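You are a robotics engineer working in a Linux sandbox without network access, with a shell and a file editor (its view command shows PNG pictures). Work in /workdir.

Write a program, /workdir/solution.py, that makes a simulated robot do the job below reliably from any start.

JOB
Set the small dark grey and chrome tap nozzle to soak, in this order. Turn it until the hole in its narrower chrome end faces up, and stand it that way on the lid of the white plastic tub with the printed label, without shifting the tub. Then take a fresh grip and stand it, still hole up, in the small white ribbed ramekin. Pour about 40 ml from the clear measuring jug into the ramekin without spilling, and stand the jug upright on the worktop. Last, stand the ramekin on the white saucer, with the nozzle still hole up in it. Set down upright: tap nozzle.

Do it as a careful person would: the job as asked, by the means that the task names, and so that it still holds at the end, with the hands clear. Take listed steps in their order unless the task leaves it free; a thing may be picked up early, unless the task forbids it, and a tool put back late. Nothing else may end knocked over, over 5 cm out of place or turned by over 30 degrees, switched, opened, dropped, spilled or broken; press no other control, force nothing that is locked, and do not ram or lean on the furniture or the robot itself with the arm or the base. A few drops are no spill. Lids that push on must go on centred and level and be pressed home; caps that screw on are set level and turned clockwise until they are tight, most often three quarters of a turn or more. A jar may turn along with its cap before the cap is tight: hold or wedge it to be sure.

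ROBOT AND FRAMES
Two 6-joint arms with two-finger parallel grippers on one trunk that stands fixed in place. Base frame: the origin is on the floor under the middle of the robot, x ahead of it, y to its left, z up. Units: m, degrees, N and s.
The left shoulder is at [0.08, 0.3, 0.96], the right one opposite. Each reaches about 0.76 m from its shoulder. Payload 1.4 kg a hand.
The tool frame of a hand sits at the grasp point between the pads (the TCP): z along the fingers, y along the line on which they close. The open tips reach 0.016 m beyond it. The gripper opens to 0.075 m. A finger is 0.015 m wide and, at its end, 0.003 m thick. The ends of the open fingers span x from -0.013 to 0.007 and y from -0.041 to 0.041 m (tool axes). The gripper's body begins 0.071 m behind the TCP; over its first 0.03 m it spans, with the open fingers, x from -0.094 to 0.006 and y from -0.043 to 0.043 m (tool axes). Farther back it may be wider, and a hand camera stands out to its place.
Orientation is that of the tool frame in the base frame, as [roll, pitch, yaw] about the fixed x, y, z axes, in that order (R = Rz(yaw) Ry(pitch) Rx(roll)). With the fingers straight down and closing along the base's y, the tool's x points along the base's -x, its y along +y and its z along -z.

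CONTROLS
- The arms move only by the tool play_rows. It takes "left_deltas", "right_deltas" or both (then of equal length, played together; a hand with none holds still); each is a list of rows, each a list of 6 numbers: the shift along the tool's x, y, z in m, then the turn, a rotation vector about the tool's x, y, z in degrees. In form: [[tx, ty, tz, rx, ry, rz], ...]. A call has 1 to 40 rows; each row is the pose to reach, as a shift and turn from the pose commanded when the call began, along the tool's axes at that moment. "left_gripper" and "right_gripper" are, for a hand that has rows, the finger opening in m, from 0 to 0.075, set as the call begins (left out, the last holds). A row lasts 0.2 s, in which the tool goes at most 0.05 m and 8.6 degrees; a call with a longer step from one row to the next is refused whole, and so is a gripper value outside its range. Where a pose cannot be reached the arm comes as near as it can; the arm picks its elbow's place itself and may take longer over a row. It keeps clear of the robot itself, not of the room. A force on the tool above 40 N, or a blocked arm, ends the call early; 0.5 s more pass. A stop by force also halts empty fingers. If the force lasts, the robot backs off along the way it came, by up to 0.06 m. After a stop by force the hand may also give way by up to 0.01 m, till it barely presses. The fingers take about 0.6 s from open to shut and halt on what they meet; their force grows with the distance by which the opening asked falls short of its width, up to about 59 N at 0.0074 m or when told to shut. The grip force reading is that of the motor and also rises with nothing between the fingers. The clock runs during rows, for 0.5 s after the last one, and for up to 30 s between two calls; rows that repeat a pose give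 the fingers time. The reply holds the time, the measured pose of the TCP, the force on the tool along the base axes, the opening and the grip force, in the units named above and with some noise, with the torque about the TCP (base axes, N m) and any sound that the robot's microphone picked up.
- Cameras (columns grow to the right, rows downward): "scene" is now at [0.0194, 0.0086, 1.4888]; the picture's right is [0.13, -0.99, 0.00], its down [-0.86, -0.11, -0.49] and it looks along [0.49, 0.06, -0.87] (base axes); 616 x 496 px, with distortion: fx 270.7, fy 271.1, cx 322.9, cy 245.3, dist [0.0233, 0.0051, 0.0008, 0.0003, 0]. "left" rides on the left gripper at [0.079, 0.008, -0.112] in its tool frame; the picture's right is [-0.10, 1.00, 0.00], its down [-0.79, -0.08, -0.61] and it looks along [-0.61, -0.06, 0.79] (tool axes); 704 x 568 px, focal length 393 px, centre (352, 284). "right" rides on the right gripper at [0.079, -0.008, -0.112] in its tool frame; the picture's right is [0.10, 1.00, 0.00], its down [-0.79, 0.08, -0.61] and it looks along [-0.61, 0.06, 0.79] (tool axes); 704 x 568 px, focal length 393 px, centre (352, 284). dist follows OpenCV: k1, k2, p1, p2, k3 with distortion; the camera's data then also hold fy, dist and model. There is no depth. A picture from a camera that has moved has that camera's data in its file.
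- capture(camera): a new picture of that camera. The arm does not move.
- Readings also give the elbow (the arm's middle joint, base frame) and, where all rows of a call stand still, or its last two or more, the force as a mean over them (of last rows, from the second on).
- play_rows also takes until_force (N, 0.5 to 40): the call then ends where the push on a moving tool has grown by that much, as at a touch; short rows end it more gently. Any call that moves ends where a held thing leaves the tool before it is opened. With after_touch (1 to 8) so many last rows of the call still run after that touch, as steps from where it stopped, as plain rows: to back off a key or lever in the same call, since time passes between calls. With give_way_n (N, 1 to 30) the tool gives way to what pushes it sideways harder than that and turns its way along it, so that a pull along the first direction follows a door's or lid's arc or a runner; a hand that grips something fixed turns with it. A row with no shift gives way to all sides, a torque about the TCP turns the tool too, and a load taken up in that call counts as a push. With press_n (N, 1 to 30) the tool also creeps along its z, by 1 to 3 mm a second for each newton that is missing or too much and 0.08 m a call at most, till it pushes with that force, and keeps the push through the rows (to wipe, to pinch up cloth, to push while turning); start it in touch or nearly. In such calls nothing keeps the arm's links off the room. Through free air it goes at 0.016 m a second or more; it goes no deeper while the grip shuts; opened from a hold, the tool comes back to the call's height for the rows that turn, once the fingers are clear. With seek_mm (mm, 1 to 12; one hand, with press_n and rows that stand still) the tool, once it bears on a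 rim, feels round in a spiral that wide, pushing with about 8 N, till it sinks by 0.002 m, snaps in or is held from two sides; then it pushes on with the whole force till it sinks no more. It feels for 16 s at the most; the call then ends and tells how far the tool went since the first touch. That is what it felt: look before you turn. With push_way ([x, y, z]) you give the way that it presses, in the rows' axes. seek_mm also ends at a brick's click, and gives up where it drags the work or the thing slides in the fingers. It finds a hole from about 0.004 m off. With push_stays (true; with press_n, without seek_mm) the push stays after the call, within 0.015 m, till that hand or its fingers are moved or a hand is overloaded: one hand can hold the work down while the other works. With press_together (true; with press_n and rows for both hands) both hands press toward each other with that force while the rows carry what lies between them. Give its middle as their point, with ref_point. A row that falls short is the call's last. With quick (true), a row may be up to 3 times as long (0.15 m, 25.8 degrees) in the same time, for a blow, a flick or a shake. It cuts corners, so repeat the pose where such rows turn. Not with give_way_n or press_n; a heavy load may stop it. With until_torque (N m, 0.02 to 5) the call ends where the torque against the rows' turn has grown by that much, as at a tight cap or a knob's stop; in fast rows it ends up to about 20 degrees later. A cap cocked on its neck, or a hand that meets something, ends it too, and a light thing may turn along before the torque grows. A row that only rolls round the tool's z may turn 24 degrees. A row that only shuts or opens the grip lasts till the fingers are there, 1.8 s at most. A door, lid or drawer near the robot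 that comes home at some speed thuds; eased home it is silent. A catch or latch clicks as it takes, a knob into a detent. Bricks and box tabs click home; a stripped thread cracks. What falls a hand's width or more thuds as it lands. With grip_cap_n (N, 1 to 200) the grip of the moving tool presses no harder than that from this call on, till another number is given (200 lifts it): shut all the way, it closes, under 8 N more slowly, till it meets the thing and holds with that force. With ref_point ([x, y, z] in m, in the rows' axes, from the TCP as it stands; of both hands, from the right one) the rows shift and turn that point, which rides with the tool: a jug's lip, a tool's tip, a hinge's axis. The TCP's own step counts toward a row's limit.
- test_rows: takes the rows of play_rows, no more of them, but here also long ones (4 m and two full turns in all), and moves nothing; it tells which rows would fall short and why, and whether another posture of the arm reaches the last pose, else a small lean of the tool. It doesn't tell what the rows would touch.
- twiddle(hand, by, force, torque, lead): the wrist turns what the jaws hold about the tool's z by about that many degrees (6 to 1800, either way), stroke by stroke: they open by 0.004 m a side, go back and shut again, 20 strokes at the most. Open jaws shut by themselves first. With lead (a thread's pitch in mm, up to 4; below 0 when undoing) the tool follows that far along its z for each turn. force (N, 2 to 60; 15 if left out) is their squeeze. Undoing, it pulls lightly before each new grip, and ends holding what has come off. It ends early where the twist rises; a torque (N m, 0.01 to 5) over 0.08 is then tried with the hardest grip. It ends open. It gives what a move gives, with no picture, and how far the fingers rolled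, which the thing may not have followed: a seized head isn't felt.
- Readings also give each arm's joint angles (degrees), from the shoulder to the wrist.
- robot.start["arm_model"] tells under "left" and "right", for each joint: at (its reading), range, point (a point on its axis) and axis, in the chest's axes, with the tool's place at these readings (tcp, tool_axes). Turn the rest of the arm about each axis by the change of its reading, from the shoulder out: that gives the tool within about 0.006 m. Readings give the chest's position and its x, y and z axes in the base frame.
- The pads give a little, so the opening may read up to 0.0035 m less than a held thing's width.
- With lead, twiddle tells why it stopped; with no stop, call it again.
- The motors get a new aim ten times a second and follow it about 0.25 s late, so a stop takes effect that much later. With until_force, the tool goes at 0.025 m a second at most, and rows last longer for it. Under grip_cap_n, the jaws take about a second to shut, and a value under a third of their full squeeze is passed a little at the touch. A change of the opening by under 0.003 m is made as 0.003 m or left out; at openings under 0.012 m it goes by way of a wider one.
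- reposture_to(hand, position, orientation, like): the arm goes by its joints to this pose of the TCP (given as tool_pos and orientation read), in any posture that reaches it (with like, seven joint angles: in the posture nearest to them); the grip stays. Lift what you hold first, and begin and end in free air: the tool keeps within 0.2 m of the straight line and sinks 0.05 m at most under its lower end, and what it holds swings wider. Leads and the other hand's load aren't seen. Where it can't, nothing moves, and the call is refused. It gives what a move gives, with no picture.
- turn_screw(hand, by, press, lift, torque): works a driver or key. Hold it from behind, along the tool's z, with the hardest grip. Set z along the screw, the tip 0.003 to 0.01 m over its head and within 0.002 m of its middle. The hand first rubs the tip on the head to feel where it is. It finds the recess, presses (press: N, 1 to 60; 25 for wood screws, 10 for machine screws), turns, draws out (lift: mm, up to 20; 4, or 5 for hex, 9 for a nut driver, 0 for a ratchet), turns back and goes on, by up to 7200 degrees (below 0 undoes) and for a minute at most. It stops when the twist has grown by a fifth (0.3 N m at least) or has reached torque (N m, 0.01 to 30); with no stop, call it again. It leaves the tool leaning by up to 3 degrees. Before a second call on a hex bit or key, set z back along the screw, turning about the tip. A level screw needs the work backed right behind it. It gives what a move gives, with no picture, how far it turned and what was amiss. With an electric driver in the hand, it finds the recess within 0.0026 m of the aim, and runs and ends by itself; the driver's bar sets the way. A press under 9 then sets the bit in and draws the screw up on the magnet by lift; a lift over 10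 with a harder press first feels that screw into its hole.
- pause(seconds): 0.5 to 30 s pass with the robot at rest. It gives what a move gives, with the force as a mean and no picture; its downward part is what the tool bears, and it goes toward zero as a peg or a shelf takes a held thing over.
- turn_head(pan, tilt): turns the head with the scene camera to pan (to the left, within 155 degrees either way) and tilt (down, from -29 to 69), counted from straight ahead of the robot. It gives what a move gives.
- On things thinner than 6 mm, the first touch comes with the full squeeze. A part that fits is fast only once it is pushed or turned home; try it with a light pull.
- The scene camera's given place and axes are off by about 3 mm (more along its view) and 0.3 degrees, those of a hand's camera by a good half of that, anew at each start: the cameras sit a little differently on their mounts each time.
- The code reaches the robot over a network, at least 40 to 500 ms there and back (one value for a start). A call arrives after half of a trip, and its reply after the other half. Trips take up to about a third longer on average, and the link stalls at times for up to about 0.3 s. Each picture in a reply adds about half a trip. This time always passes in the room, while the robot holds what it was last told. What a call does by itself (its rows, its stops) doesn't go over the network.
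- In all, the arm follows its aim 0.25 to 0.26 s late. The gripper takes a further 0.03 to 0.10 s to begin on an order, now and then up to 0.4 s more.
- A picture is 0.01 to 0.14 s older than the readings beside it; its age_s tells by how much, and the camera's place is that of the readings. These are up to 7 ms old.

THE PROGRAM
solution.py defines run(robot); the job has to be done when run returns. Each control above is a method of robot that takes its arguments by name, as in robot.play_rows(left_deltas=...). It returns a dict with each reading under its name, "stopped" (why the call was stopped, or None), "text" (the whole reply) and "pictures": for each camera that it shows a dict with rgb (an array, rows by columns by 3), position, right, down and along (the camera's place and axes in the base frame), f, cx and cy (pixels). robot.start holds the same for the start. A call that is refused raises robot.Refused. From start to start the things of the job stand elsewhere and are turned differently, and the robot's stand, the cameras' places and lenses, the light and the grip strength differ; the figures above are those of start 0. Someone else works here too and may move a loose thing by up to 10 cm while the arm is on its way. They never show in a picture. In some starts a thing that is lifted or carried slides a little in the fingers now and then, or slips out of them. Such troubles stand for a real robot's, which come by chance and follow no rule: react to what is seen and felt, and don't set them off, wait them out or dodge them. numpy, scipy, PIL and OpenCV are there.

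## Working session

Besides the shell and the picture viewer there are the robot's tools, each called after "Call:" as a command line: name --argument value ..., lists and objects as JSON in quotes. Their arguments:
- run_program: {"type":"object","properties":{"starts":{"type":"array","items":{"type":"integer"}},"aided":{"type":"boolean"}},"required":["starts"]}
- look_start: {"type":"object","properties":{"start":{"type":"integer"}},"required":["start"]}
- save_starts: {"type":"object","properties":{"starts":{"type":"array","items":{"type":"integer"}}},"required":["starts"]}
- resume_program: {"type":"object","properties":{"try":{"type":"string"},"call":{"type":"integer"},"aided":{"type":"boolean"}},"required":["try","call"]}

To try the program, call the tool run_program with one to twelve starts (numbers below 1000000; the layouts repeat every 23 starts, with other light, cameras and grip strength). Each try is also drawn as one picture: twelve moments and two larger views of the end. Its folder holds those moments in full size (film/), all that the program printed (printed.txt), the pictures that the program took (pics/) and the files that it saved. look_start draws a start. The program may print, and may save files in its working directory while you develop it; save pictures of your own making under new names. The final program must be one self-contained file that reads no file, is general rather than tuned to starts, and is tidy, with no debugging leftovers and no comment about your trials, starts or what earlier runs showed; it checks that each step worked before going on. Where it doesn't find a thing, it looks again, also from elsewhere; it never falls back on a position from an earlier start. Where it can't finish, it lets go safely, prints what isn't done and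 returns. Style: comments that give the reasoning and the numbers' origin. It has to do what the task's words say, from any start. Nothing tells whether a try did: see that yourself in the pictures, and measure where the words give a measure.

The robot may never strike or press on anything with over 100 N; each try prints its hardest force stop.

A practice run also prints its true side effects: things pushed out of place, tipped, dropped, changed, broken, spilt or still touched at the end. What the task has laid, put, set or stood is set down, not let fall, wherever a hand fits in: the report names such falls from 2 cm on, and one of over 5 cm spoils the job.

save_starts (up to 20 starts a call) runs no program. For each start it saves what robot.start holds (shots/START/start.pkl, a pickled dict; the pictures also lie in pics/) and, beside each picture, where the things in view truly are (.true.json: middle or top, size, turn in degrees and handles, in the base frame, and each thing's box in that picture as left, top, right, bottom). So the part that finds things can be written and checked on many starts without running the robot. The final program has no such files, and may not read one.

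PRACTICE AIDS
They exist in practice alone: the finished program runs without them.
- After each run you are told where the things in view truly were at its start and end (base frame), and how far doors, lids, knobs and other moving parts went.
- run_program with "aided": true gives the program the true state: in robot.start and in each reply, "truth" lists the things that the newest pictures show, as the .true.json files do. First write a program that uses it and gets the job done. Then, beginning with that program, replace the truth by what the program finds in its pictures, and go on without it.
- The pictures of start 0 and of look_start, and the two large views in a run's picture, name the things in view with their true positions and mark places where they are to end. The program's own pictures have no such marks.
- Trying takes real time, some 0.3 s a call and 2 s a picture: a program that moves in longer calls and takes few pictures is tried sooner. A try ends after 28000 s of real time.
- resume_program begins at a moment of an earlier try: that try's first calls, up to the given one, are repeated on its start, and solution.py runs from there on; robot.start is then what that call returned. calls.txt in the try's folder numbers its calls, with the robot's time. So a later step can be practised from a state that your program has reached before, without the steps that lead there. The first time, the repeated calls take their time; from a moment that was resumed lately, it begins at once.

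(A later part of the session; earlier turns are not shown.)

```bash
cd /workdir; cat src/p6_nozzle.py
```

```text
# ---------------------------------------------------------------- keeping track of the white things

WORK_AREA = np.array([0.6, -0.05, WORKTOP]), (0.3, 0.52)  # middle and half widths of the worktop within reach
MOVED = 0.13  # someone may shift a thing by 10 cm


def seat(world, name):
    """The middle of the surface on which a white thing bears another."""
    return world.where(name) + SEATS[name] * Z


def seek(world, view, name, middle, half):
    """Take a white thing's place from a picture. Tells whether it was found."""
    place = find_white(world, view, name, middle, half)
    if place is not None:
        world.put(name, place, middle[2])
    return place is not None


def survey(rig, names):
    """Seek white things with the head, the idle arms being out of its view."""
    world = rig.world
    for hand in set(SIDE) - set(rig.held):
        rig.park(hand)
    for pan, tilt in ((0, 52), (-15, 44), (15, 44)):
        rig.call("turn_head", pan=pan, tilt=tilt)
        view = rig.view("scene")
        seen = world.see(view)
        names = [name for name in names if not seen.get(name)]
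        for name in names:
            world.floor.pop(name, None)
        for name in set(seen) - set(names):
            if not seen[name]:  # not asked for, but it seems to have been moved
                seek(world, view, name, world.where(name), MOVED)
        names = [name for name in names if not seek(world, view, name, *WORK_AREA)]
        world.see(view)
        if not names:
            return
    if names != ["ramekin"] or "saucer" not in world.floor:
        raise Trouble("can't find the " + " or the ".join(names))
    world.put("ramekin", world.where("saucer")[:2], seat(world, "saucer")[2])  # there it shows only from close by


def spot(rig, view, name):
    """Whether a picture shows a white thing, at its place or moved from it."""
    world = rig.world
    if world.see(view).get(name):
        return True
    regions = [(world.where(name) * [1, 1, 0] + WORKTOP * Z, MOVED)]
    if name == "ramekin" and "saucer" in world.floor:
        regions.append((seat(world, "saucer"), 0.03))
    return any(seek(world, view, name, *region) and world.see(view).get(name) for region in regions)


def visit(rig, hand, name, distance=0.25, pitch=25 * DEG):
    """Have a close look at a white thing, wherever it is by now. Returns the picture."""
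    for _ in range(3):
        before = rig.world.where(name)
        view = rig.look(hand, before + RINGS[name][-1][1] / 2 * Z, distance, pitch)
        if not spot(rig, view, name):
            survey(rig, [name])
        elif np.linalg.norm(rig.world.where(name) - before) < 0.04:
            return view
    raise Trouble(f"can't get a clear view of the {name}")


def prepare(rig):
    """Clear the head's view, find the vessels, and learn how each camera sits."""
    for hand in SIDE:
        rig.play(hand, np.linspace(rig.q(hand), rig.tipped_back(hand, rig.q(hand), ALOFT), 9), BRISK, OPEN)
        rig.park(hand)
    survey(rig, ["bowl", "saucer", "tub", "ramekin"])  # the large ones first: they could pass for a small one
    for hand in SIDE:
        rig.world.see_fingers(View(hand, rig.call("capture", camera=hand)["pictures"][hand]), rig.gap(hand))
    orient(rig, "left")
    sight_jug(rig, "left")


def orient(rig, hand):
    """Learn an arm's errors from a wide view: among several things, one that was moved can't mislead."""
    world = rig.world
    slot = world.slot[hand, "joints"]
    for distance in (0.38, 0.44, 0.34):
        if world.covariance[slot[3], slot[3]] < (1.5 * DEG) ** 2:
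            return
        names = ["tub", "saucer", "bowl" if hand == "right" else "ramekin"]
        world.see(rig.look(hand, np.mean([world.where(name) for name in names], 0), distance, 30 * DEG))


def in_place(rig, hand, name):
    """Check from where the hand is that nobody has moved a thing; the head looks if the hand can't."""
    world = rig.world
    before = world.where(name)
    for camera in (hand, "scene"):
        seen = world.see(rig.view(camera), name)
        there = seen.get(name, seen.get(world.host) if name == "nozzle" else None)
        if DEBUG and (not there or not all(seen.values())): print('  confirm', name, camera, seen, (world.where(name) - before)[:2] * 1e3)
        if np.linalg.norm(world.where(name) - before) > 0.015:
            return False
        if there:
            return True
    return there is None  # hidden from both: then only the touch will tell


def reach_for(rig, hand, name, grip, gap, back):
    """Bring the open hand to a grip on a thing; back(distance, pose) tells the way that it comes."""
    world = rig.world
    rig.travel(hand, back(0.05, world.pose(name) @ grip), gap=gap)
    if not in_place(rig, hand, name):
        raise Trouble(f"the {name} is not where it was")
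    for distance in (0.03, 0.0):
        goal = back(distance, world.pose(name) @ grip)
        rig.slide(hand, goal, GENTLE)
        rig.settle(hand, goal, tries=2)
    if DEBUG: d = difference(goal, rig.tool(hand)); print('  at', d[:3] * 1e3, d[3:] / DEG, world.pose(name)[:3, 3], SHOW(name))


def put_back(rig, hand):
    """Set a load down where it was taken, or on the nearest free spot if something stands there by now."""
    name, hold = rig.held[hand]
    place, floor = rig.taken[hand][:2]
    if name == "nozzle":
        rig.travel(hand, drawn_back(0.04, place @ inverse(hold)), CALM)
    else:
        offsets = places_about(np.zeros(3), 0.08, 0.01)
        places = shift(offsets) @ place
        comfort = rig.comfort(hand, places @ inverse(hold), HANDLE_GAP, 0.015, ["worktop"], (name, hold))
        place = places[np.argmax(np.minimum(comfort, 0.6) - 3 * np.linalg.norm(offsets, axis=1))]
        rig.ferry(hand, raised_by(CARRIED, place))
    rig.set_down(hand, place, floor)


# ---------------------------------------------------------------- the nozzle

NOZZLE_GAP = 0.044  # 6 mm to spare on each side of the thread
THREAD = shift(0.047 * Z)  # where the pads take the nozzle


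def nozzle_grip(around, pitch, roll):
    """A grip on the thread, in the nozzle's frame. The tips reach 6 mm past the nozzle's axis."""
    return THREAD @ pointing(around, pitch, roll) @ shift(-0.01 * Z)


def nozzle_views(rig, hand):
    """Pictures of where the nozzle may be, the nearest to its last place first.

    Each comes with what would bear the nozzle there, and with the middle and half width of the region.
    """
    world = rig.world
    last = world.where("nozzle" if "nozzle" in world.floor else "bowl")
    tiles = places_about(last * [1, 1, 0] + WORKTOP * Z, 0.42, 0.14)
    tiles = tiles[(np.abs(tiles - WORK_AREA[0])[:, :2] < WORK_AREA[1]).all(1) & (tiles[:, 0] < 0.7)]  # beyond is clutter
    regions = [(host, seat(world, host), 1.0 if host == world.host else 0.05) for host in RINGS]
    regions += [(None, tile, -0.01) for tile in tiles]
    for host, middle, size in sorted(regions, key=lambda region: np.linalg.norm((region[1] - last)[:2]) - region[2]):
        if host:
            for distance, pitch in ((0.22, 20 * DEG), (0.2, 2 * DEG)):
                view = visit(rig, hand, host, distance, pitch)
                yield view, host, seat(world, host), {"bowl": 0.026, "ramekin": 0.021, "tub": 0.04, "saucer": 0.056}[host]
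        elif rig.comfort(hand, rig.vantages(hand, middle, 0.27, 0.0)[0], OPEN, 0.07).max() > 0.5:
            view = rig.look(hand, middle, 0.27, 0.0)
            world.see(view)
            yield view, None, middle, 0.09


def locate_nozzle(rig, hand):
    """Find the nozzle, and whether it stands or lies. Returns the picture."""
    world = rig.world

    def best_fit(view, host, middle, half):
        found = [(*find_nozzle(world, view, host, middle, half, lying), lying) for lying in (False, True)]
        if DEBUG: print('nozzle', host, middle, [(round(f[0], 2), f[1]) for f in found], SHOW('nozzle'))
        return max(found, key=lambda entry: entry[0])

    for view, host, middle, half in nozzle_views(rig, hand):
        fits, place, lying = best_fit(view, host, middle, half)
        found = fits > 0.67  # right fits reach 0.74 and more, those in the wrong attitude 0.65 at most
        if host is None and fits > 0.55:  # gleams on the worktop may pass for it, but they don't stay put
            middle = np.append(place[:2], WORKTOP)
            view = rig.look(hand, middle + 0.02 * Z, 0.2, 15 * DEG)
            world.see(view)
            fits, place, lying = best_fit(view, None, middle, 0.03)
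            found = fits > 0.6 and np.linalg.norm(place[:2] - middle[:2]) < 0.01
        if found:
            world.host, world.lying = host, lying
            world.put("nozzle", place, middle[2])
            world.see(view, "nozzle")
            return view
    raise Trouble("can't find the nozzle")


def standing_poses(rig, hand, point, grips, leans=(0, 3, 6)):
    """For each grip that points along x, the best tool pose to stand the nozzle at a point, and its comfort."""
    # The nozzle may lean a little as it is let go, if that eases the wrist: it topples only from 35 degrees.
    sides, leans = grid(np.arange(-180, 180, 6) * DEG, np.array(leans) * DEG)
    feet = raised_by(0.018 * np.sin(np.abs(leans)), shift(point) @ spin(Z, sides))
    poses = feet @ spin(Y, leans) @ grips[:, None]
    ways = np.stack([poses, raised_by(0.05, poses), drawn_back(0.03, poses)], -3)
    comfort = np.minimum(rig.comfort(hand, ways[..., 1:, :, :], NOZZLE_GAP, 0.02, ["nozzle"]).min(-1),
                         rig.comfort(hand, poses, NOZZLE_GAP, 0.008, ["nozzle"]))
    aside = np.abs(wrap(sides - azimuth_of(point - arm_base(hand))))
    best = np.argmax(comfort - 0.1 * aside - 3 * np.abs(leans), -1)
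    return poses[np.arange(len(best)), best], comfort[np.arange(len(best)), best]


def plan_nozzle(rig, hand, point):
    """A grip that suits both taking the nozzle and standing it at a point.

    Returns its comfort, the grip to come with, and the grip as it will be once the jaws have shut.
    """
    world = rig.world
    # In the bowl the hand can only slant with its slim camera side toward the wall, hence both rolls.
    pitch, roll = grid(np.arange(40, 96, 5) * DEG, [0, np.pi]) if world.lying else grid(np.arange(20, 61, 5) * DEG, [0])
    stand = standing_poses(rig, hand, point, nozzle_grip(0 * pitch, pitch, roll))[1]
    if world.lying:  # the jaws turn it into line as they shut, so the hand may come a little askew
        around, skew = grid(np.arange(-42, 43, 3) * DEG, np.array([0, -10, 10]) * DEG)
    else:
        around, skew = grid(np.arange(-180, 180, 10) * DEG, [0.0])
    nozzle = world.pose("nozzle")
    grips = nozzle_grip(around, pitch[:, None], roll[:, None])
    poses = spin(Z, skew, origin(nozzle @ THREAD)) @ nozzle @ grips
    take = rig.comfort(hand, drawn_back([0, 0.025, 0.05], poses[..., None, :, :]), NOZZLE_GAP, 0.004, ["nozzle"]).min(-1)
    aside = around if world.lying else wrap(azimuth_of(poses[..., :3, 2]) - azimuth_of(origin(nozzle) - arm_base(hand)))
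    cost = np.abs(skew) + 0.1 * np.abs(aside) + 0.2 * np.abs(pitch - 35 * DEG)[:, None]
    comfort = np.minimum(take, stand[:, None])
    k, n = np.unravel_index(np.argmax(comfort - cost), cost.shape)
    if DEBUG: print('plan', pitch[k] / DEG, roll[k] / DEG, around[n] / DEG, skew[n] / DEG, take[k, n], stand[k])
    return comfort[k, n], inverse(nozzle) @ poses[k, n], grips[k, n]


def free_nozzle(rig, hand):
    """Lay a nozzle whose thread can't be got at in the open, taking it by its band or by its two ends."""
    world = rig.world
    nozzle = world.pose("nozzle")
    around, slant, roll = grid(np.arange(-60, 61, 10) * DEG, np.arange(-40, 41, 10) * DEG, [0, np.pi])
    by_band = shift(0.01 * Z) @ pointing(around, np.pi / 2 + slant, roll) @ shift(-0.01 * Z)
    by_ends = shift(NOZZLE_LENGTH / 2 * Z) @ pointing(around, np.pi / 2, roll + np.pi / 2) @ shift(-0.008 * Z)
    options = []
    for grips, width in ((by_band, 0.04), (by_ends, NOZZLE_LENGTH)):
        ways = drawn_back([0, 0.025, 0.05], (nozzle @ grips)[:, None])
        comfort = rig.comfort(hand, ways, width + 0.012, 0.005, ["nozzle"]).min(-1)
        best = np.argmax(comfort - 0.2 * (np.abs(around) + np.abs(slant)))
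        options.append((comfort[best], grips[best], width))
    comfort, grip, width = max(options, key=lambda option: option[0])
    offsets = places_about(np.zeros(3), 0.2, 0.02)
    spots = origin(nozzle @ shift(0.029 * Z)) + offsets
    places = shift(spots) @ spin(Z, azimuth_of(nozzle[:3, 2])) @ shift([0, 0, WORKTOP - spots[0, 2]]) @ LYING
    room = world.room(spots[:, None], 0.03, ["nozzle", "worktop"]) / 0.05
    merit = np.minimum(rig.comfort(hand, places @ grip, width + 0.016, 0.005, ["nozzle"]), room)
    merit -= 2 * np.linalg.norm(offsets, axis=1) + (np.abs(spots[:, 0] - 0.52) > 0.1)  # off the edge and the clutter
    if DEBUG: print('free', [o[0] for o in options], offsets[merit.argmax()], merit.max(), room[merit.argmax()])
    if comfort < 0.1 or merit.max() < 0:
        raise Trouble("no grip on the nozzle can be reached")
    reach_for(rig, hand, "nozzle", grip, width + 0.012, drawn_back)
    rig.take(hand, "nozzle", (width - 0.005, width + 0.004), 40)
    world.host = None
    rig.withdraw(hand, 0.04)
    rig.travel(hand, raised_by(0.04, places[merit.argmax()] @ grip), CALM)
    rig.set_down(hand, places[merit.argmax()], WORKTOP)


def stand_nozzle(rig, target):
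    """Take the nozzle from where it is, and stand it hole up on the tub or in the ramekin."""
    world, hand = rig.world, "right"
    rig.park("left")
    orient(rig, hand)
    visit(rig, hand, target)
    locate_nozzle(rig, hand)
    if world.lying and target != "tub":  # the grip that turns it up would not fit into the ramekin
        stand_nozzle(rig, "tub")
    comfort, grip, aligned = plan_nozzle(rig, hand, seat(world, target))
    if comfort < 0.1 and world.lying:
        free_nozzle(rig, hand)
        locate_nozzle(rig, hand)
        comfort, grip, aligned = plan_nozzle(rig, hand, seat(world, target))
    if comfort < 0.1:
        raise Trouble("no grip on the nozzle can be reached")
    reach_for(rig, hand, "nozzle", grip, NOZZLE_GAP, drawn_back)
    rig.take(hand, "nozzle", (0.028, 0.035), 40, inverse(aligned))
    world.host = None
    rig.withdraw(hand, 0.04) if world.lying else rig.lift(hand, 0.03)

    def standing():
        grip = inverse(rig.held[hand][1])
        grip = spin(Z, -azimuth_of(grip[:3, 2])) @ grip
        return standing_poses(rig, hand, seat(world, target), grip[None], range(-15, 16, 3))[0][0]

    for _ in range(3):
        rig.travel(hand, raised_by(0.05, standing()), CALM)
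        rig.check_hold(hand, rig.view(hand))
        if DEBUG: print('  est', origin(rig.load(hand) @ shift(0.029 * Z)), angle_between(rig.load(hand)[:3, 2], Z) / DEG, SHOW('nozzle'))
        if in_place(rig, hand, target):
            break
        visit(rig, hand, target)
    else:
        raise Trouble(f"the {target} won't stay put")
    rig.set_down(hand, standing() @ rig.held[hand][1], seat(world, target)[2])
    if DEBUG: print('left', SHOW('nozzle', target))
    locate_nozzle(rig, hand)
    if world.host != target or world.lying:
        raise Trouble("the nozzle didn't stay standing")


def keep_nozzle_up(rig):
    """See that the nozzle stands hole up in the ramekin, and stand it there again if not. Returns a picture of it."""
    view = locate_nozzle(rig, "right")
    if rig.world.host == "ramekin" and not rig.world.lying:
        return view
    stand_nozzle(rig, "ramekin")
    return visit(rig, "right", "ramekin")
```

```bash
cd /workdir; cat src/p7_jug.py src/p8_pour.py src/p9_ramekin.py
```

```text
# ---------------------------------------------------------------- the jug

HANDLE_GAP, WALL_GAP = 0.03, 0.022
# The jaws take the handle's bar from the side, one finger passing between it and the jug. The
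# finger's slanting back has to stay under the handle's bridge, and the camera above the worktop:
# that leaves a pitch of about 65 degrees, 6 cm up the bar.
HANDLE_GRIP = shift([0.094, 0, 0.06]) @ pointing(-90 * DEG, 65 * DEG) @ shift(-0.01 * Z)
CARRIED = 0.03  # low enough to land upright after a slip, high enough not to drag after a slide
LIP_HEIGHT = WORKTOP + 0.072  # 2.6 cm above the ramekin's rim, and just above the nozzle
DRY_TILT = 48 * DEG  # up to this tilt the jug keeps half a litre


def wall_grip(radius, top, around, way, pitch, depth=0.02):
    """A pinch on the wall of a round vessel, in its frame; `way` is 1 or -1 for the way that the hand faces."""
    # A finger is a wedge of 48 degrees. It bears 2 mm behind the middle of where it crosses the rim,
    # and that point is put on the wall.
    ahead = depth * (np.tan(pitch) - np.tan(48 * DEG - pitch)) / 2 + 0.002
    tip = np.stack(np.broadcast_arrays(radius, way * ahead, top - depth), -1)
    return spin(Z, around) @ shift(tip) @ pointing(way * np.pi / 2, pitch) @ shift(-0.016 * Z)


def landing(world, heading):
    """Where the stream is to enter the ramekin: it runs along the gap beside the nozzle, where that is wider."""
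    middle, nozzle = world.where("ramekin"), world.where("nozzle")
    aside = level(heading + np.pi / 2)
    off = ((nozzle - middle) * aside).sum(-1, keepdims=True)
    return middle + aside * (off - np.where(off > -0.002, 1, -1) * (RAMEKIN_INSIDE + 0.009)) / 2


def pouring(spot, heading, tilt):
    """The jug's poses for pouring onto a spot, toward an azimuth. It tilts about its lip, as low as its foot allows."""
    heading, tilt = np.broadcast_arrays(heading, tilt)
    # The stream lands 0 to 1 cm ahead of the lip. While nothing can run, the jug keeps farther off.
    back = 0.01 + 0.07 * np.clip(1 - tilt / DRY_TILT, 0, 1)
    lip = spot + (LIP_HEIGHT - WORKTOP) * Z - back[..., None] * level(heading)
    poses = shift(lip) @ spin(Z, heading + np.pi) @ spin(Y, -tilt) @ shift(-LIP)
    foot = origin(poses @ shift(-JUG_FOOT * X))[..., 2]
    return raised_by(np.maximum(WORKTOP + CARRIED - foot, 0), poses)


def plan_pour(rig, hand, grip):
    """The best azimuth to pour toward with a grip, and its comfort."""
    headings = np.arange(-180, 180, 6) * DEG
    poses = pouring(landing(rig.world, headings[:, None]), headings[:, None], np.arange(0, 91, 10) * DEG) @ grip
    comfort = rig.comfort(hand, poses, 0.01, 0.015, ["jug"], ("jug", inverse(grip))).min(-1)
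    natural = azimuth_of(rig.world.where("ramekin") - arm_base(hand)) + azimuth_of(grip[:3, 2])
    best = np.argmax(comfort - 0.2 * np.abs(wrap(headings - natural)))
    return headings[best], comfort[best]


def sight_jug(rig, hand, aside=0.0):
    """Find the jug's rim from above: where it was last, or else wherever the arm could take it.

    Returns its place, and whether its spout showed well.
    """
    world = rig.world

    def best_fit(middle, distance, half):
        view = rig.look(hand, middle + JUG_HEIGHT * Z, distance, 15 * DEG, azimuth_of(middle - arm_base(hand)) + aside)
        world.see(view)
        return view, *find_jug(world, view, middle, half)

    def guesses():
        if "jug" in world.floor:
            yield world.where("jug")
        for y in (-0.05, -0.25, 0.15):  # from far off the rim is too faint to be sure of
            _, place, rim, _ = best_fit(arm_base(hand) * [1, 1, 0] + [0.42, y, WORKTOP], 0.32, 0.16)
            if DEBUG: print('  jug?', place, rim)
            if rim > 0.45:
                yield np.append(place[:2], WORKTOP)

    for guess in guesses():
        view, place, rim, spout = best_fit(guess, 0.22, MOVED)
        if DEBUG: print('  jug', place, rim, spout, SHOW('jug'))
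        if rim > FOUND:
            off = place - world.x[world.slot["jug"]]
            if np.linalg.norm(off[:2]) > 0.005 or abs(wrap(off[2])) > 6 * DEG:
                world.put("jug", place)
            world.see(view, "jug")
            return place, spout > 0.5
    raise Trouble("can't find the jug")


def locate_jug(rig, hand):
    """Find how the jug stands and is turned. Its spout is faint, so two views have to agree."""
    earlier = []
    for aside in np.array([-15, 25, -45, 5, 50, -30]) * DEG:
        place, clear = sight_jug(rig, hand, aside)
        if clear:
            if any(np.linalg.norm((place - p)[:2]) < 0.02 and abs(wrap(place - p)[2]) < 6 * DEG for p in earlier):
                return
            earlier.append(place)
    raise Trouble("can't make out the jug's spout")


def handle_comfort(rig, hand, poses):
    """How well the hand can take the jug by its handle and lift it, in each of these poses."""
    tools = poses @ HANDLE_GRIP
    ways = np.stack([tools, drawn_back(0.05, tools), raised_by(CARRIED, tools)], -3)
    return rig.comfort(hand, ways, HANDLE_GAP, 0.015, ["jug"]).min(-1)


def plan_turn(rig, hand):
    """A pinch on the jug's rim and a turn that brings the handle to the hand, or as near as one stroke can."""
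    world = rig.world
    jug = world.pose("jug")
    turns = np.arange(-180, 181, 5) * DEG
    value = np.minimum(handle_comfort(rig, hand, jug @ spin(Z, turns)), 1.0)
    side = azimuth_of(origin(jug) - arm_base(hand)) + 100 * DEG  # the middle of the turns that suit the arm
    left = np.abs(wrap(azimuth_of(jug[:3, 0]) + turns - side))
    around, way, pitch = grid(np.arange(-140, 141, 10) * DEG, [-1, 1], np.array([24, 40]) * DEG)
    grips = wall_grip(JUG_RADIUS - 0.002, JUG_HEIGHT, around, way, pitch)
    tools = (jug @ spin(Z, turns)) @ grips[:, None]
    able = rig.comfort(hand, raised_by([0.0, 0.03], tools[..., None, :, :]), WALL_GAP, 0.02, ["jug"]).min(-1)
    handle = carry(raised_by(0.01, jug @ spin(Z, turns)), HANDLE)
    able = np.minimum(able, world.room(handle, 0.01, ["jug"]) / 0.01)
    middle = len(turns) // 2
    for half in (able[:, middle:], able[:, middle::-1]):  # a stroke is as good as its worst part
        half[:] = np.minimum.accumulate(half, 1)
    score = np.minimum(able, 0.6) + 0.5 * np.clip(value, 0, 1) - 0.3 * left - 0.05 * np.abs(turns) - 0.5 * pitch[:, None]
    score[(able < 0.25) | (np.abs(around) < 40 * DEG)[:, None]] = -np.inf  # the handle is in the way there
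    k, n = np.unravel_index(np.argmax(score), score.shape)
    if DEBUG: print('turn', around[k] / DEG, way[k], pitch[k] / DEG, turns[n] / DEG, able[k, n], value[n], left[n] / DEG)
    if not np.isfinite(score[k, n]) or n == middle:
        raise Trouble("the jug's handle can't be turned toward the hand")
    return grips[k], turns[n]


def turn_jug(rig, hand):
    """Pinch the jug's rim, lift it a little and turn it on the spot."""
    world = rig.world
    grip, angle = plan_turn(rig, hand)
    reach_for(rig, hand, "jug", grip, WALL_GAP, raised_by)
    start = world.pose("jug")
    rig.take(hand, "jug", (0.0015, 0.008), 200)
    rig.lift(hand, 0.015)
    rig.follow(hand, raised_by(0.015, start @ spin(Z, np.linspace(0, angle, 24)) @ grip))
    rig.set_down(hand, start @ spin(Z, angle), WORKTOP)


def take_jug(rig, hand):
    world = rig.world
    for _ in range(5):
        locate_jug(rig, hand)
        if handle_comfort(rig, hand, world.pose("jug")) > 0.6:
            reach_for(rig, hand, "jug", HANDLE_GRIP, HANDLE_GAP, drawn_back)
            rig.take(hand, "jug", (0.005, 0.013), 200)
            return
        turn_jug(rig, hand)
    raise Trouble("the jug's handle stays out of reach")
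# ---------------------------------------------------------------- pouring

AMOUNT, ENOUGH = 40, 35  # ml; to less than the second, more is added


def watch(rig, hand, pourer, heading):
    """Put a hand's camera where it sees into the ramekin from across the jug, clear of the pour."""
    world = rig.world
    target = world.where("ramekin") + 0.035 * Z
    poses, cost = rig.vantages(hand, target, 0.24, 20 * DEG, heading + np.pi - 20 * DEG)
    comfort = rig.comfort(hand, poses, OPEN, 0.06)
    sight = target + np.linspace(0.2, 1, 12)[:, None] * (origin(poses @ world.mounts[hand]) - target)[:, None]
    comfort = np.minimum(comfort, world.room(sight, 0.04, ["ramekin", "nozzle", "worktop"]) / 0.01)
    poses, cost, comfort = poses[comfort > 0.3], cost[comfort > 0.3], comfort[comfort > 0.3]
    body = rig.body(hand, world.readings_for(hand, poses)[0], OPEN)
    for jug in pouring(landing(world, heading), heading, np.array([0, 45, 70, 85]) * DEG):
        q = world.readings_for(pourer, jug @ HANDLE_GRIP)[0]
        comfort = np.minimum(comfort, apart(body, rig.body(pourer, q, 0.01, ("jug", inverse(HANDLE_GRIP)))) / 0.06)
    if not (comfort > 0.3).any():
        raise Trouble("no place to watch the pour from")
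    rig.travel(hand, poses[np.argmin(cost + 10 * np.maximum(0.6 - comfort, 0))], gap=OPEN)
    return rig.view(hand)


def inside_ramekin(world, view):
    """A mask of what shows through the ramekin's opening, less the nozzle."""
    shown = view.free & view.cover(carry(world.pose("ramekin"), circle(RAMEKIN_INSIDE, 0.046)), -1)
    for part in NOZZLE_PARTS:
        shown &= 1 - view.cover(carry(world.pose("nozzle"), part[::4]), 2)
    return shown


def stirred(world, view, earlier):
    """Whether the ramekin's floor has changed between two pictures, as it does with the first millilitre."""
    change = np.log((blur(view.grey, 1) + 5) / (blur(earlier.grey, 1) + 5))
    floor = inside_ramekin(world, view) & view.cover(carry(world.pose("ramekin"), circle(RAMEKIN_INSIDE, 0.012)))
    exposure = np.median(change[view.cover(carry(world.pose("ramekin"), BODIES["ramekin"][::4])) > floor])
    return np.sum(np.abs(change[floor > 0] - exposure) > 0.15) > 0.04 * floor.sum()  # grain alone reaches 0.02


def water_in(world, view, wet):
    """The water in the ramekin in ml. It is bluish, which makes a step in colour on the far inner wall."""
    ramekin = world.where("ramekin")
    around = azimuth_of(ramekin - origin(view.pose)) + np.arange(-70, 71, 2) * DEG
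    heights = np.arange(0.008, 0.04, 0.00025)  # from the floor up
    uv = view.project(ramekin + RAMEKIN_INSIDE * level(around) + heights[:, None, None] * Z)
    red, _, blue = np.moveaxis(sample(view.rgb, uv) + 5, -1, 0)
    shown = sample(inside_ramekin(world, view).astype(np.float32), uv) > 0.99
    window = np.repeat([1, -1], 16) / 16  # 4 mm below a height less 4 mm above it
    steps = sliding_window_view(np.log(blue / red), 32, 0) @ window
    valid = sliding_window_view(shown, 32, 0).all(-1)
    response = (steps * valid).sum(1) / np.maximum(valid.sum(1), 6)
    # The floor's edge makes a step too, so the highest good one counts. A dry wall gives up to 0.014.
    least = max(0.02 if wet else 0.032, 0.7 * response.max())
    found = np.flatnonzero((response > least) & (response == maximum_filter1d(response, 17)))
    if DEBUG: view.debug = heights[response.argmax() + 16] * 1e3, response.max(), heights[found + 16] * 1e3
    # From height to amount by a line through amounts that were poured out and measured.
    return max(heights[found[-1] + 16] - 0.0118, 0) * 3840 if len(found) else 0.0


def line_up(rig, hand, eye):
    """Bring the jug beside the ramekin, under the other hand's eye. Returns the azimuth to pour toward."""
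    world = rig.world

    def still_there(view):
        if not spot(rig, view, "ramekin"):
            survey(rig, ["ramekin"])
            return False
        return np.linalg.norm(world.where("ramekin") - before) < 0.015

    for _ in range(4):
        before = world.where("ramekin")
        heading, comfort = plan_pour(rig, hand, inverse(rig.held[hand][1]))
        if comfort < 0.1:
            raise Trouble("the jug can't reach the ramekin")
        if still_there(watch(rig, eye, hand, heading)):
            rig.lift(hand, CARRIED)
            rig.ferry(hand, pouring(landing(world, heading), heading, 0.0))
            if still_there(rig.view(eye)):
                return heading
    raise Trouble("can't get the jug and the ramekin together")


def pour(rig, hand, eye):
    """Tilt the jug step by step till the ramekin holds the amount."""
    world = rig.world
    heading = line_up(rig, hand, eye)
    place, target, tilt = world.where("ramekin"), landing(world, heading), DRY_TILT
    running = False

    def tool_at(tilts):
        return pouring(target, heading, tilts) @ inverse(rig.held[hand][1])

    def gauge(earlier=None):
        """Take a picture; learn from it how much water has run, and whether the lip is still in its place."""
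        nonlocal running
        view = rig.view(eye)
        if not world.see(view, "nozzle").get("ramekin") or np.linalg.norm(world.where("ramekin") - place) > 0.008:
            raise Trouble("lost sight of the ramekin")
        running = running or earlier is not None and stirred(world, view, earlier)
        reading = water_in(world, view, running or world.water > 0)
        world.water = reading if earlier is None else max(reading, world.water)  # ripples may spoil a reading
        # Only a clear slide counts, and only as a shift: a scatter in the tilt would upset the flow.
        rig.check_hold(hand, view, LIP, least=0.006, enough=0.45)
        return view

    try:
        rig.follow(hand, tool_at(np.linspace(0, tilt, 10)))
        rig.check_hold(hand, rig.view(eye))
        rig.settle(hand, tool_at(tilt))
        view = gauge()
        if DEBUG: print('   dry', view.debug, JUGERR(rig))
        # A degree of tilt lifts about 15 ml above the lip. That runs off as over a weir, at 0.05 ml/s
        # times its amount to the power of 1.5. A halt takes about as long as from one picture to the
        # next, so the last rise is to come once more.
        while world.water < ENOUGH and tilt < 85 * DEG:
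            rise = flow = 0.0
            while world.water + rise < AMOUNT - 0.5 and tilt < 85 * DEG:
                before, time = world.water, rig.readings["time"]
                on_its_way = (flow / 0.05) ** (2 / 3)
                tilt += np.clip((AMOUNT + 4 - before - on_its_way) / 15, 0, 0.5 if running or before else 1) * DEG
                rig.follow(hand, tool_at([tilt]), GENTLE)
                view = gauge(view)
                rise = np.clip(world.water - before, 0, 10)  # more is a level that has just begun to show
                flow = rise / (rig.readings["time"] - time)
                if DEBUG and running: print(f"   t{time:.1f} tilt {tilt / DEG:.1f} {world.water:.1f} ml flow {flow:.1f}", view.debug)
            rig.follow(hand, tool_at([tilt - 5 * DEG]))
            view = gauge()
            if DEBUG: print('   halt', world.water)
    finally:
        if hand in rig.held:
            if DEBUG: print('   end', JUGERR(rig))
            rig.follow(hand, tool_at(np.linspace(angle_between(rig.load(hand)[:3, 2], Z), 0, 15)[1:]))


def fill_ramekin(rig):
    """Pour the amount into the ramekin, and stand the jug where it was."""
    world, hand, eye = rig.world, "left", "right"
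    if world.water < ENOUGH:
        keep_nozzle_up(rig)
        rig.park(eye)
        take_jug(rig, hand)
        pour(rig, hand, eye)
        put_back(rig, hand)
    rig.park(eye)
    sight_jug(rig, hand)  # only an upright jug shows its rim as a level ring
    rig.park(hand)
    if DEBUG: print('poured', world.water, SHOW('jug'))
    if world.water < ENOUGH:
        raise Trouble(f"the ramekin holds only {world.water:.0f} ml")
# ---------------------------------------------------------------- the ramekin

OVER_SAUCER = 0.034  # clears the saucer's rim by 1.4 cm


def plan_ramekin(rig, hand, way):
    """A pinch on the ramekin's wall (it is wider than the jaws open), and its pose on the saucer.

    Returns their merit, the grip, and that pose from the saucer's seat.
    """
    world = rig.world
    ramekin, middle = world.pose("ramekin"), seat(world, "saucer")
    around = np.arange(-180, 180, 3) * DEG
    pitch = np.array([30, 40, 48, 53, 57, 60]) * DEG  # beyond these the camera would touch the worktop
    grips = wall_grip(0.042, 0.046, around, way, pitch[:, None], 0.015)

    def comfort(poses, ignore, wanted):
        return rig.comfort(hand, poses, WALL_GAP, wanted, ["ramekin", *ignore])

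    tools = ramekin @ grips
    take = np.minimum(comfort(raised_by([0, 0.045], tools[:, :, None]), ["nozzle"], 0.012).min(-1),
                      comfort(tools, [], 0.006) + 0.3)  # the nozzle leaves little room
    # The saucer may be at the very end of the arm's reach. Only then may the ramekin stay a little
    # short of its middle, where it rests on the edge of the well.
    short = np.array([0, 0.004, 0.008])
    places = shift(-short[:, None] * level(azimuth_of(middle - arm_base(hand)))) @ shift(-origin(ramekin)) @ ramekin
    tools = shift(middle) @ places @ grips[:, :, None]
    put = comfort(raised_by([0, 0.028], tools[..., None, :, :]), ["nozzle"], 0.015).min(-1)
    put = np.where(short > 0, np.minimum(put, 0.3 - 15 * short), put)
    turns = wrap(around - around[:, None])
    both = np.minimum(take[:, :, None], put.max(-1)[:, None])
    merit = both - 0.1 * np.abs(turns) - 0.3 * pitch[:, None, None]
    k, a, b = np.unravel_index(np.argmax(merit), merit.shape)
    if both[k, a, b] < 0.1:
        return -np.inf, None, None
    place = places[put[k, b].argmax()] @ spin(Z, turns[a, b])
    path, cost = rig.route(hand, ("ramekin", inverse(grips[k, a])), raised_by(OVER_SAUCER, ramekin),
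                           shift(world.where("saucer") + OVER_SAUCER * Z) @ place, ["ramekin", "nozzle", "saucer"])
    if DEBUG: print(f"ramekin {hand} {way} p{pitch[k] / DEG:.0f} turn {turns[a, b] / DEG:.0f} take {take[k, a]:.2f} put {put[k, b].max():.2f} short {short[put[k, b].argmax()]} cost {cost:.0f} top {(path @ inverse(grips[k, a]))[:, 2, 3].max() - WORKTOP:.3f} room {rig.room(hand, world.readings_for(hand, path)[0], .01, ('ramekin', inverse(grips[k, a])), ['ramekin', 'nozzle', 'saucer', 'worktop']).min():.3f} ease {world.ease(hand, path).min() / DEG:.1f}")
    return merit[k, a, b] - cost / 400, grips[k, a], place


def stand_ramekin(rig):
    """Carry the ramekin to the saucer, with whichever hand has the better way."""
    world = rig.world
    visit(rig, "right", "saucer", 0.3, 35 * DEG)
    view = keep_nozzle_up(rig)
    if DEBUG: print('volume', water_in(world, view, True), view.debug)
    plans = [(*plan_ramekin(rig, hand, way), hand) for hand in SIDE for way in (-1, 1)]
    merit, grip, place, hand = max(plans, key=lambda plan: plan[0])
    if not np.isfinite(merit):
        raise Trouble("no grip on the ramekin reaches to the saucer")
    rig.park(OTHER[hand])
    if hand == "left":
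        visit(rig, hand, "saucer", 0.3, 35 * DEG)
        visit(rig, hand, "ramekin")
    reach_for(rig, hand, "ramekin", grip, WALL_GAP, raised_by)
    rig.take(hand, "ramekin", (0.004, 0.012), 200)
    del world.floor["nozzle"]  # it rides along
    rig.lift(hand, OVER_SAUCER)
    rig.ferry(hand, shift(world.where("saucer") + OVER_SAUCER * Z) @ place, ["saucer"])
    if not in_place(rig, hand, "saucer"):
        raise Trouble("the saucer is not where it was")
    rig.check_hold(hand, rig.view(hand), np.zeros(3), enough=SEEN)  # the well is only 2 mm wider than the foot
    rig.set_down(hand, shift(seat(world, "saucer")) @ place, seat(world, "saucer")[2])
    if DEBUG: print('left', SHOW('ramekin', 'saucer', 'nozzle'))


def check_result(rig):
    """Look the finished job over with the hands clear."""
    world = rig.world
    rig.park("left")
    view = keep_nozzle_up(rig)
    if DEBUG: print('volume', water_in(world, view, True), view.debug, (world.where("ramekin") - world.where("saucer")) * 1e3)
    if np.linalg.norm(world.where("ramekin") - seat(world, "saucer")) > 0.02:
        stand_ramekin(rig)
        raise Trouble("the ramekin had to be stood on the saucer again")
    rig.park("right")


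# ---------------------------------------------------------------- the job

STEPS = [
    ("find the things", prepare),
    ("stand the nozzle hole up on the tub's lid", lambda rig: stand_nozzle(rig, "tub")),
    ("stand the nozzle in the ramekin", lambda rig: stand_nozzle(rig, "ramekin")),
    ("pour 40 ml into the ramekin and stand the jug up", fill_ramekin),
    ("stand the ramekin on the saucer", stand_ramekin),
    ("check the result", check_result),
]
TRIES = 5


def let_go(rig):
    """After trouble, set down whatever is held and take the hands off things."""
    for hand in SIDE:
        for _ in range(3):
            try:
                if hand in rig.held:
                    put_back(rig, hand)
                elif not rig.parked(hand):
                    rig.withdraw(hand)
                break
            except (Trouble, rig.robot.Refused) as trouble:
                print(f"Trouble in letting go: {trouble}.")


def run(robot):
    rig = Rig(robot)
    for number, (text, step) in enumerate(STEPS):
        for _ in range(TRIES):
            try:
                step(rig)
                break
            except (Trouble, robot.Refused) as trouble:
                print(f"Trouble ({text}): {trouble}.")
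                let_go(rig)
        else:
            print("Not done: " + "; ".join(text for text, _ in STEPS[number:]) + ".")
            return
    print("Done.")
```

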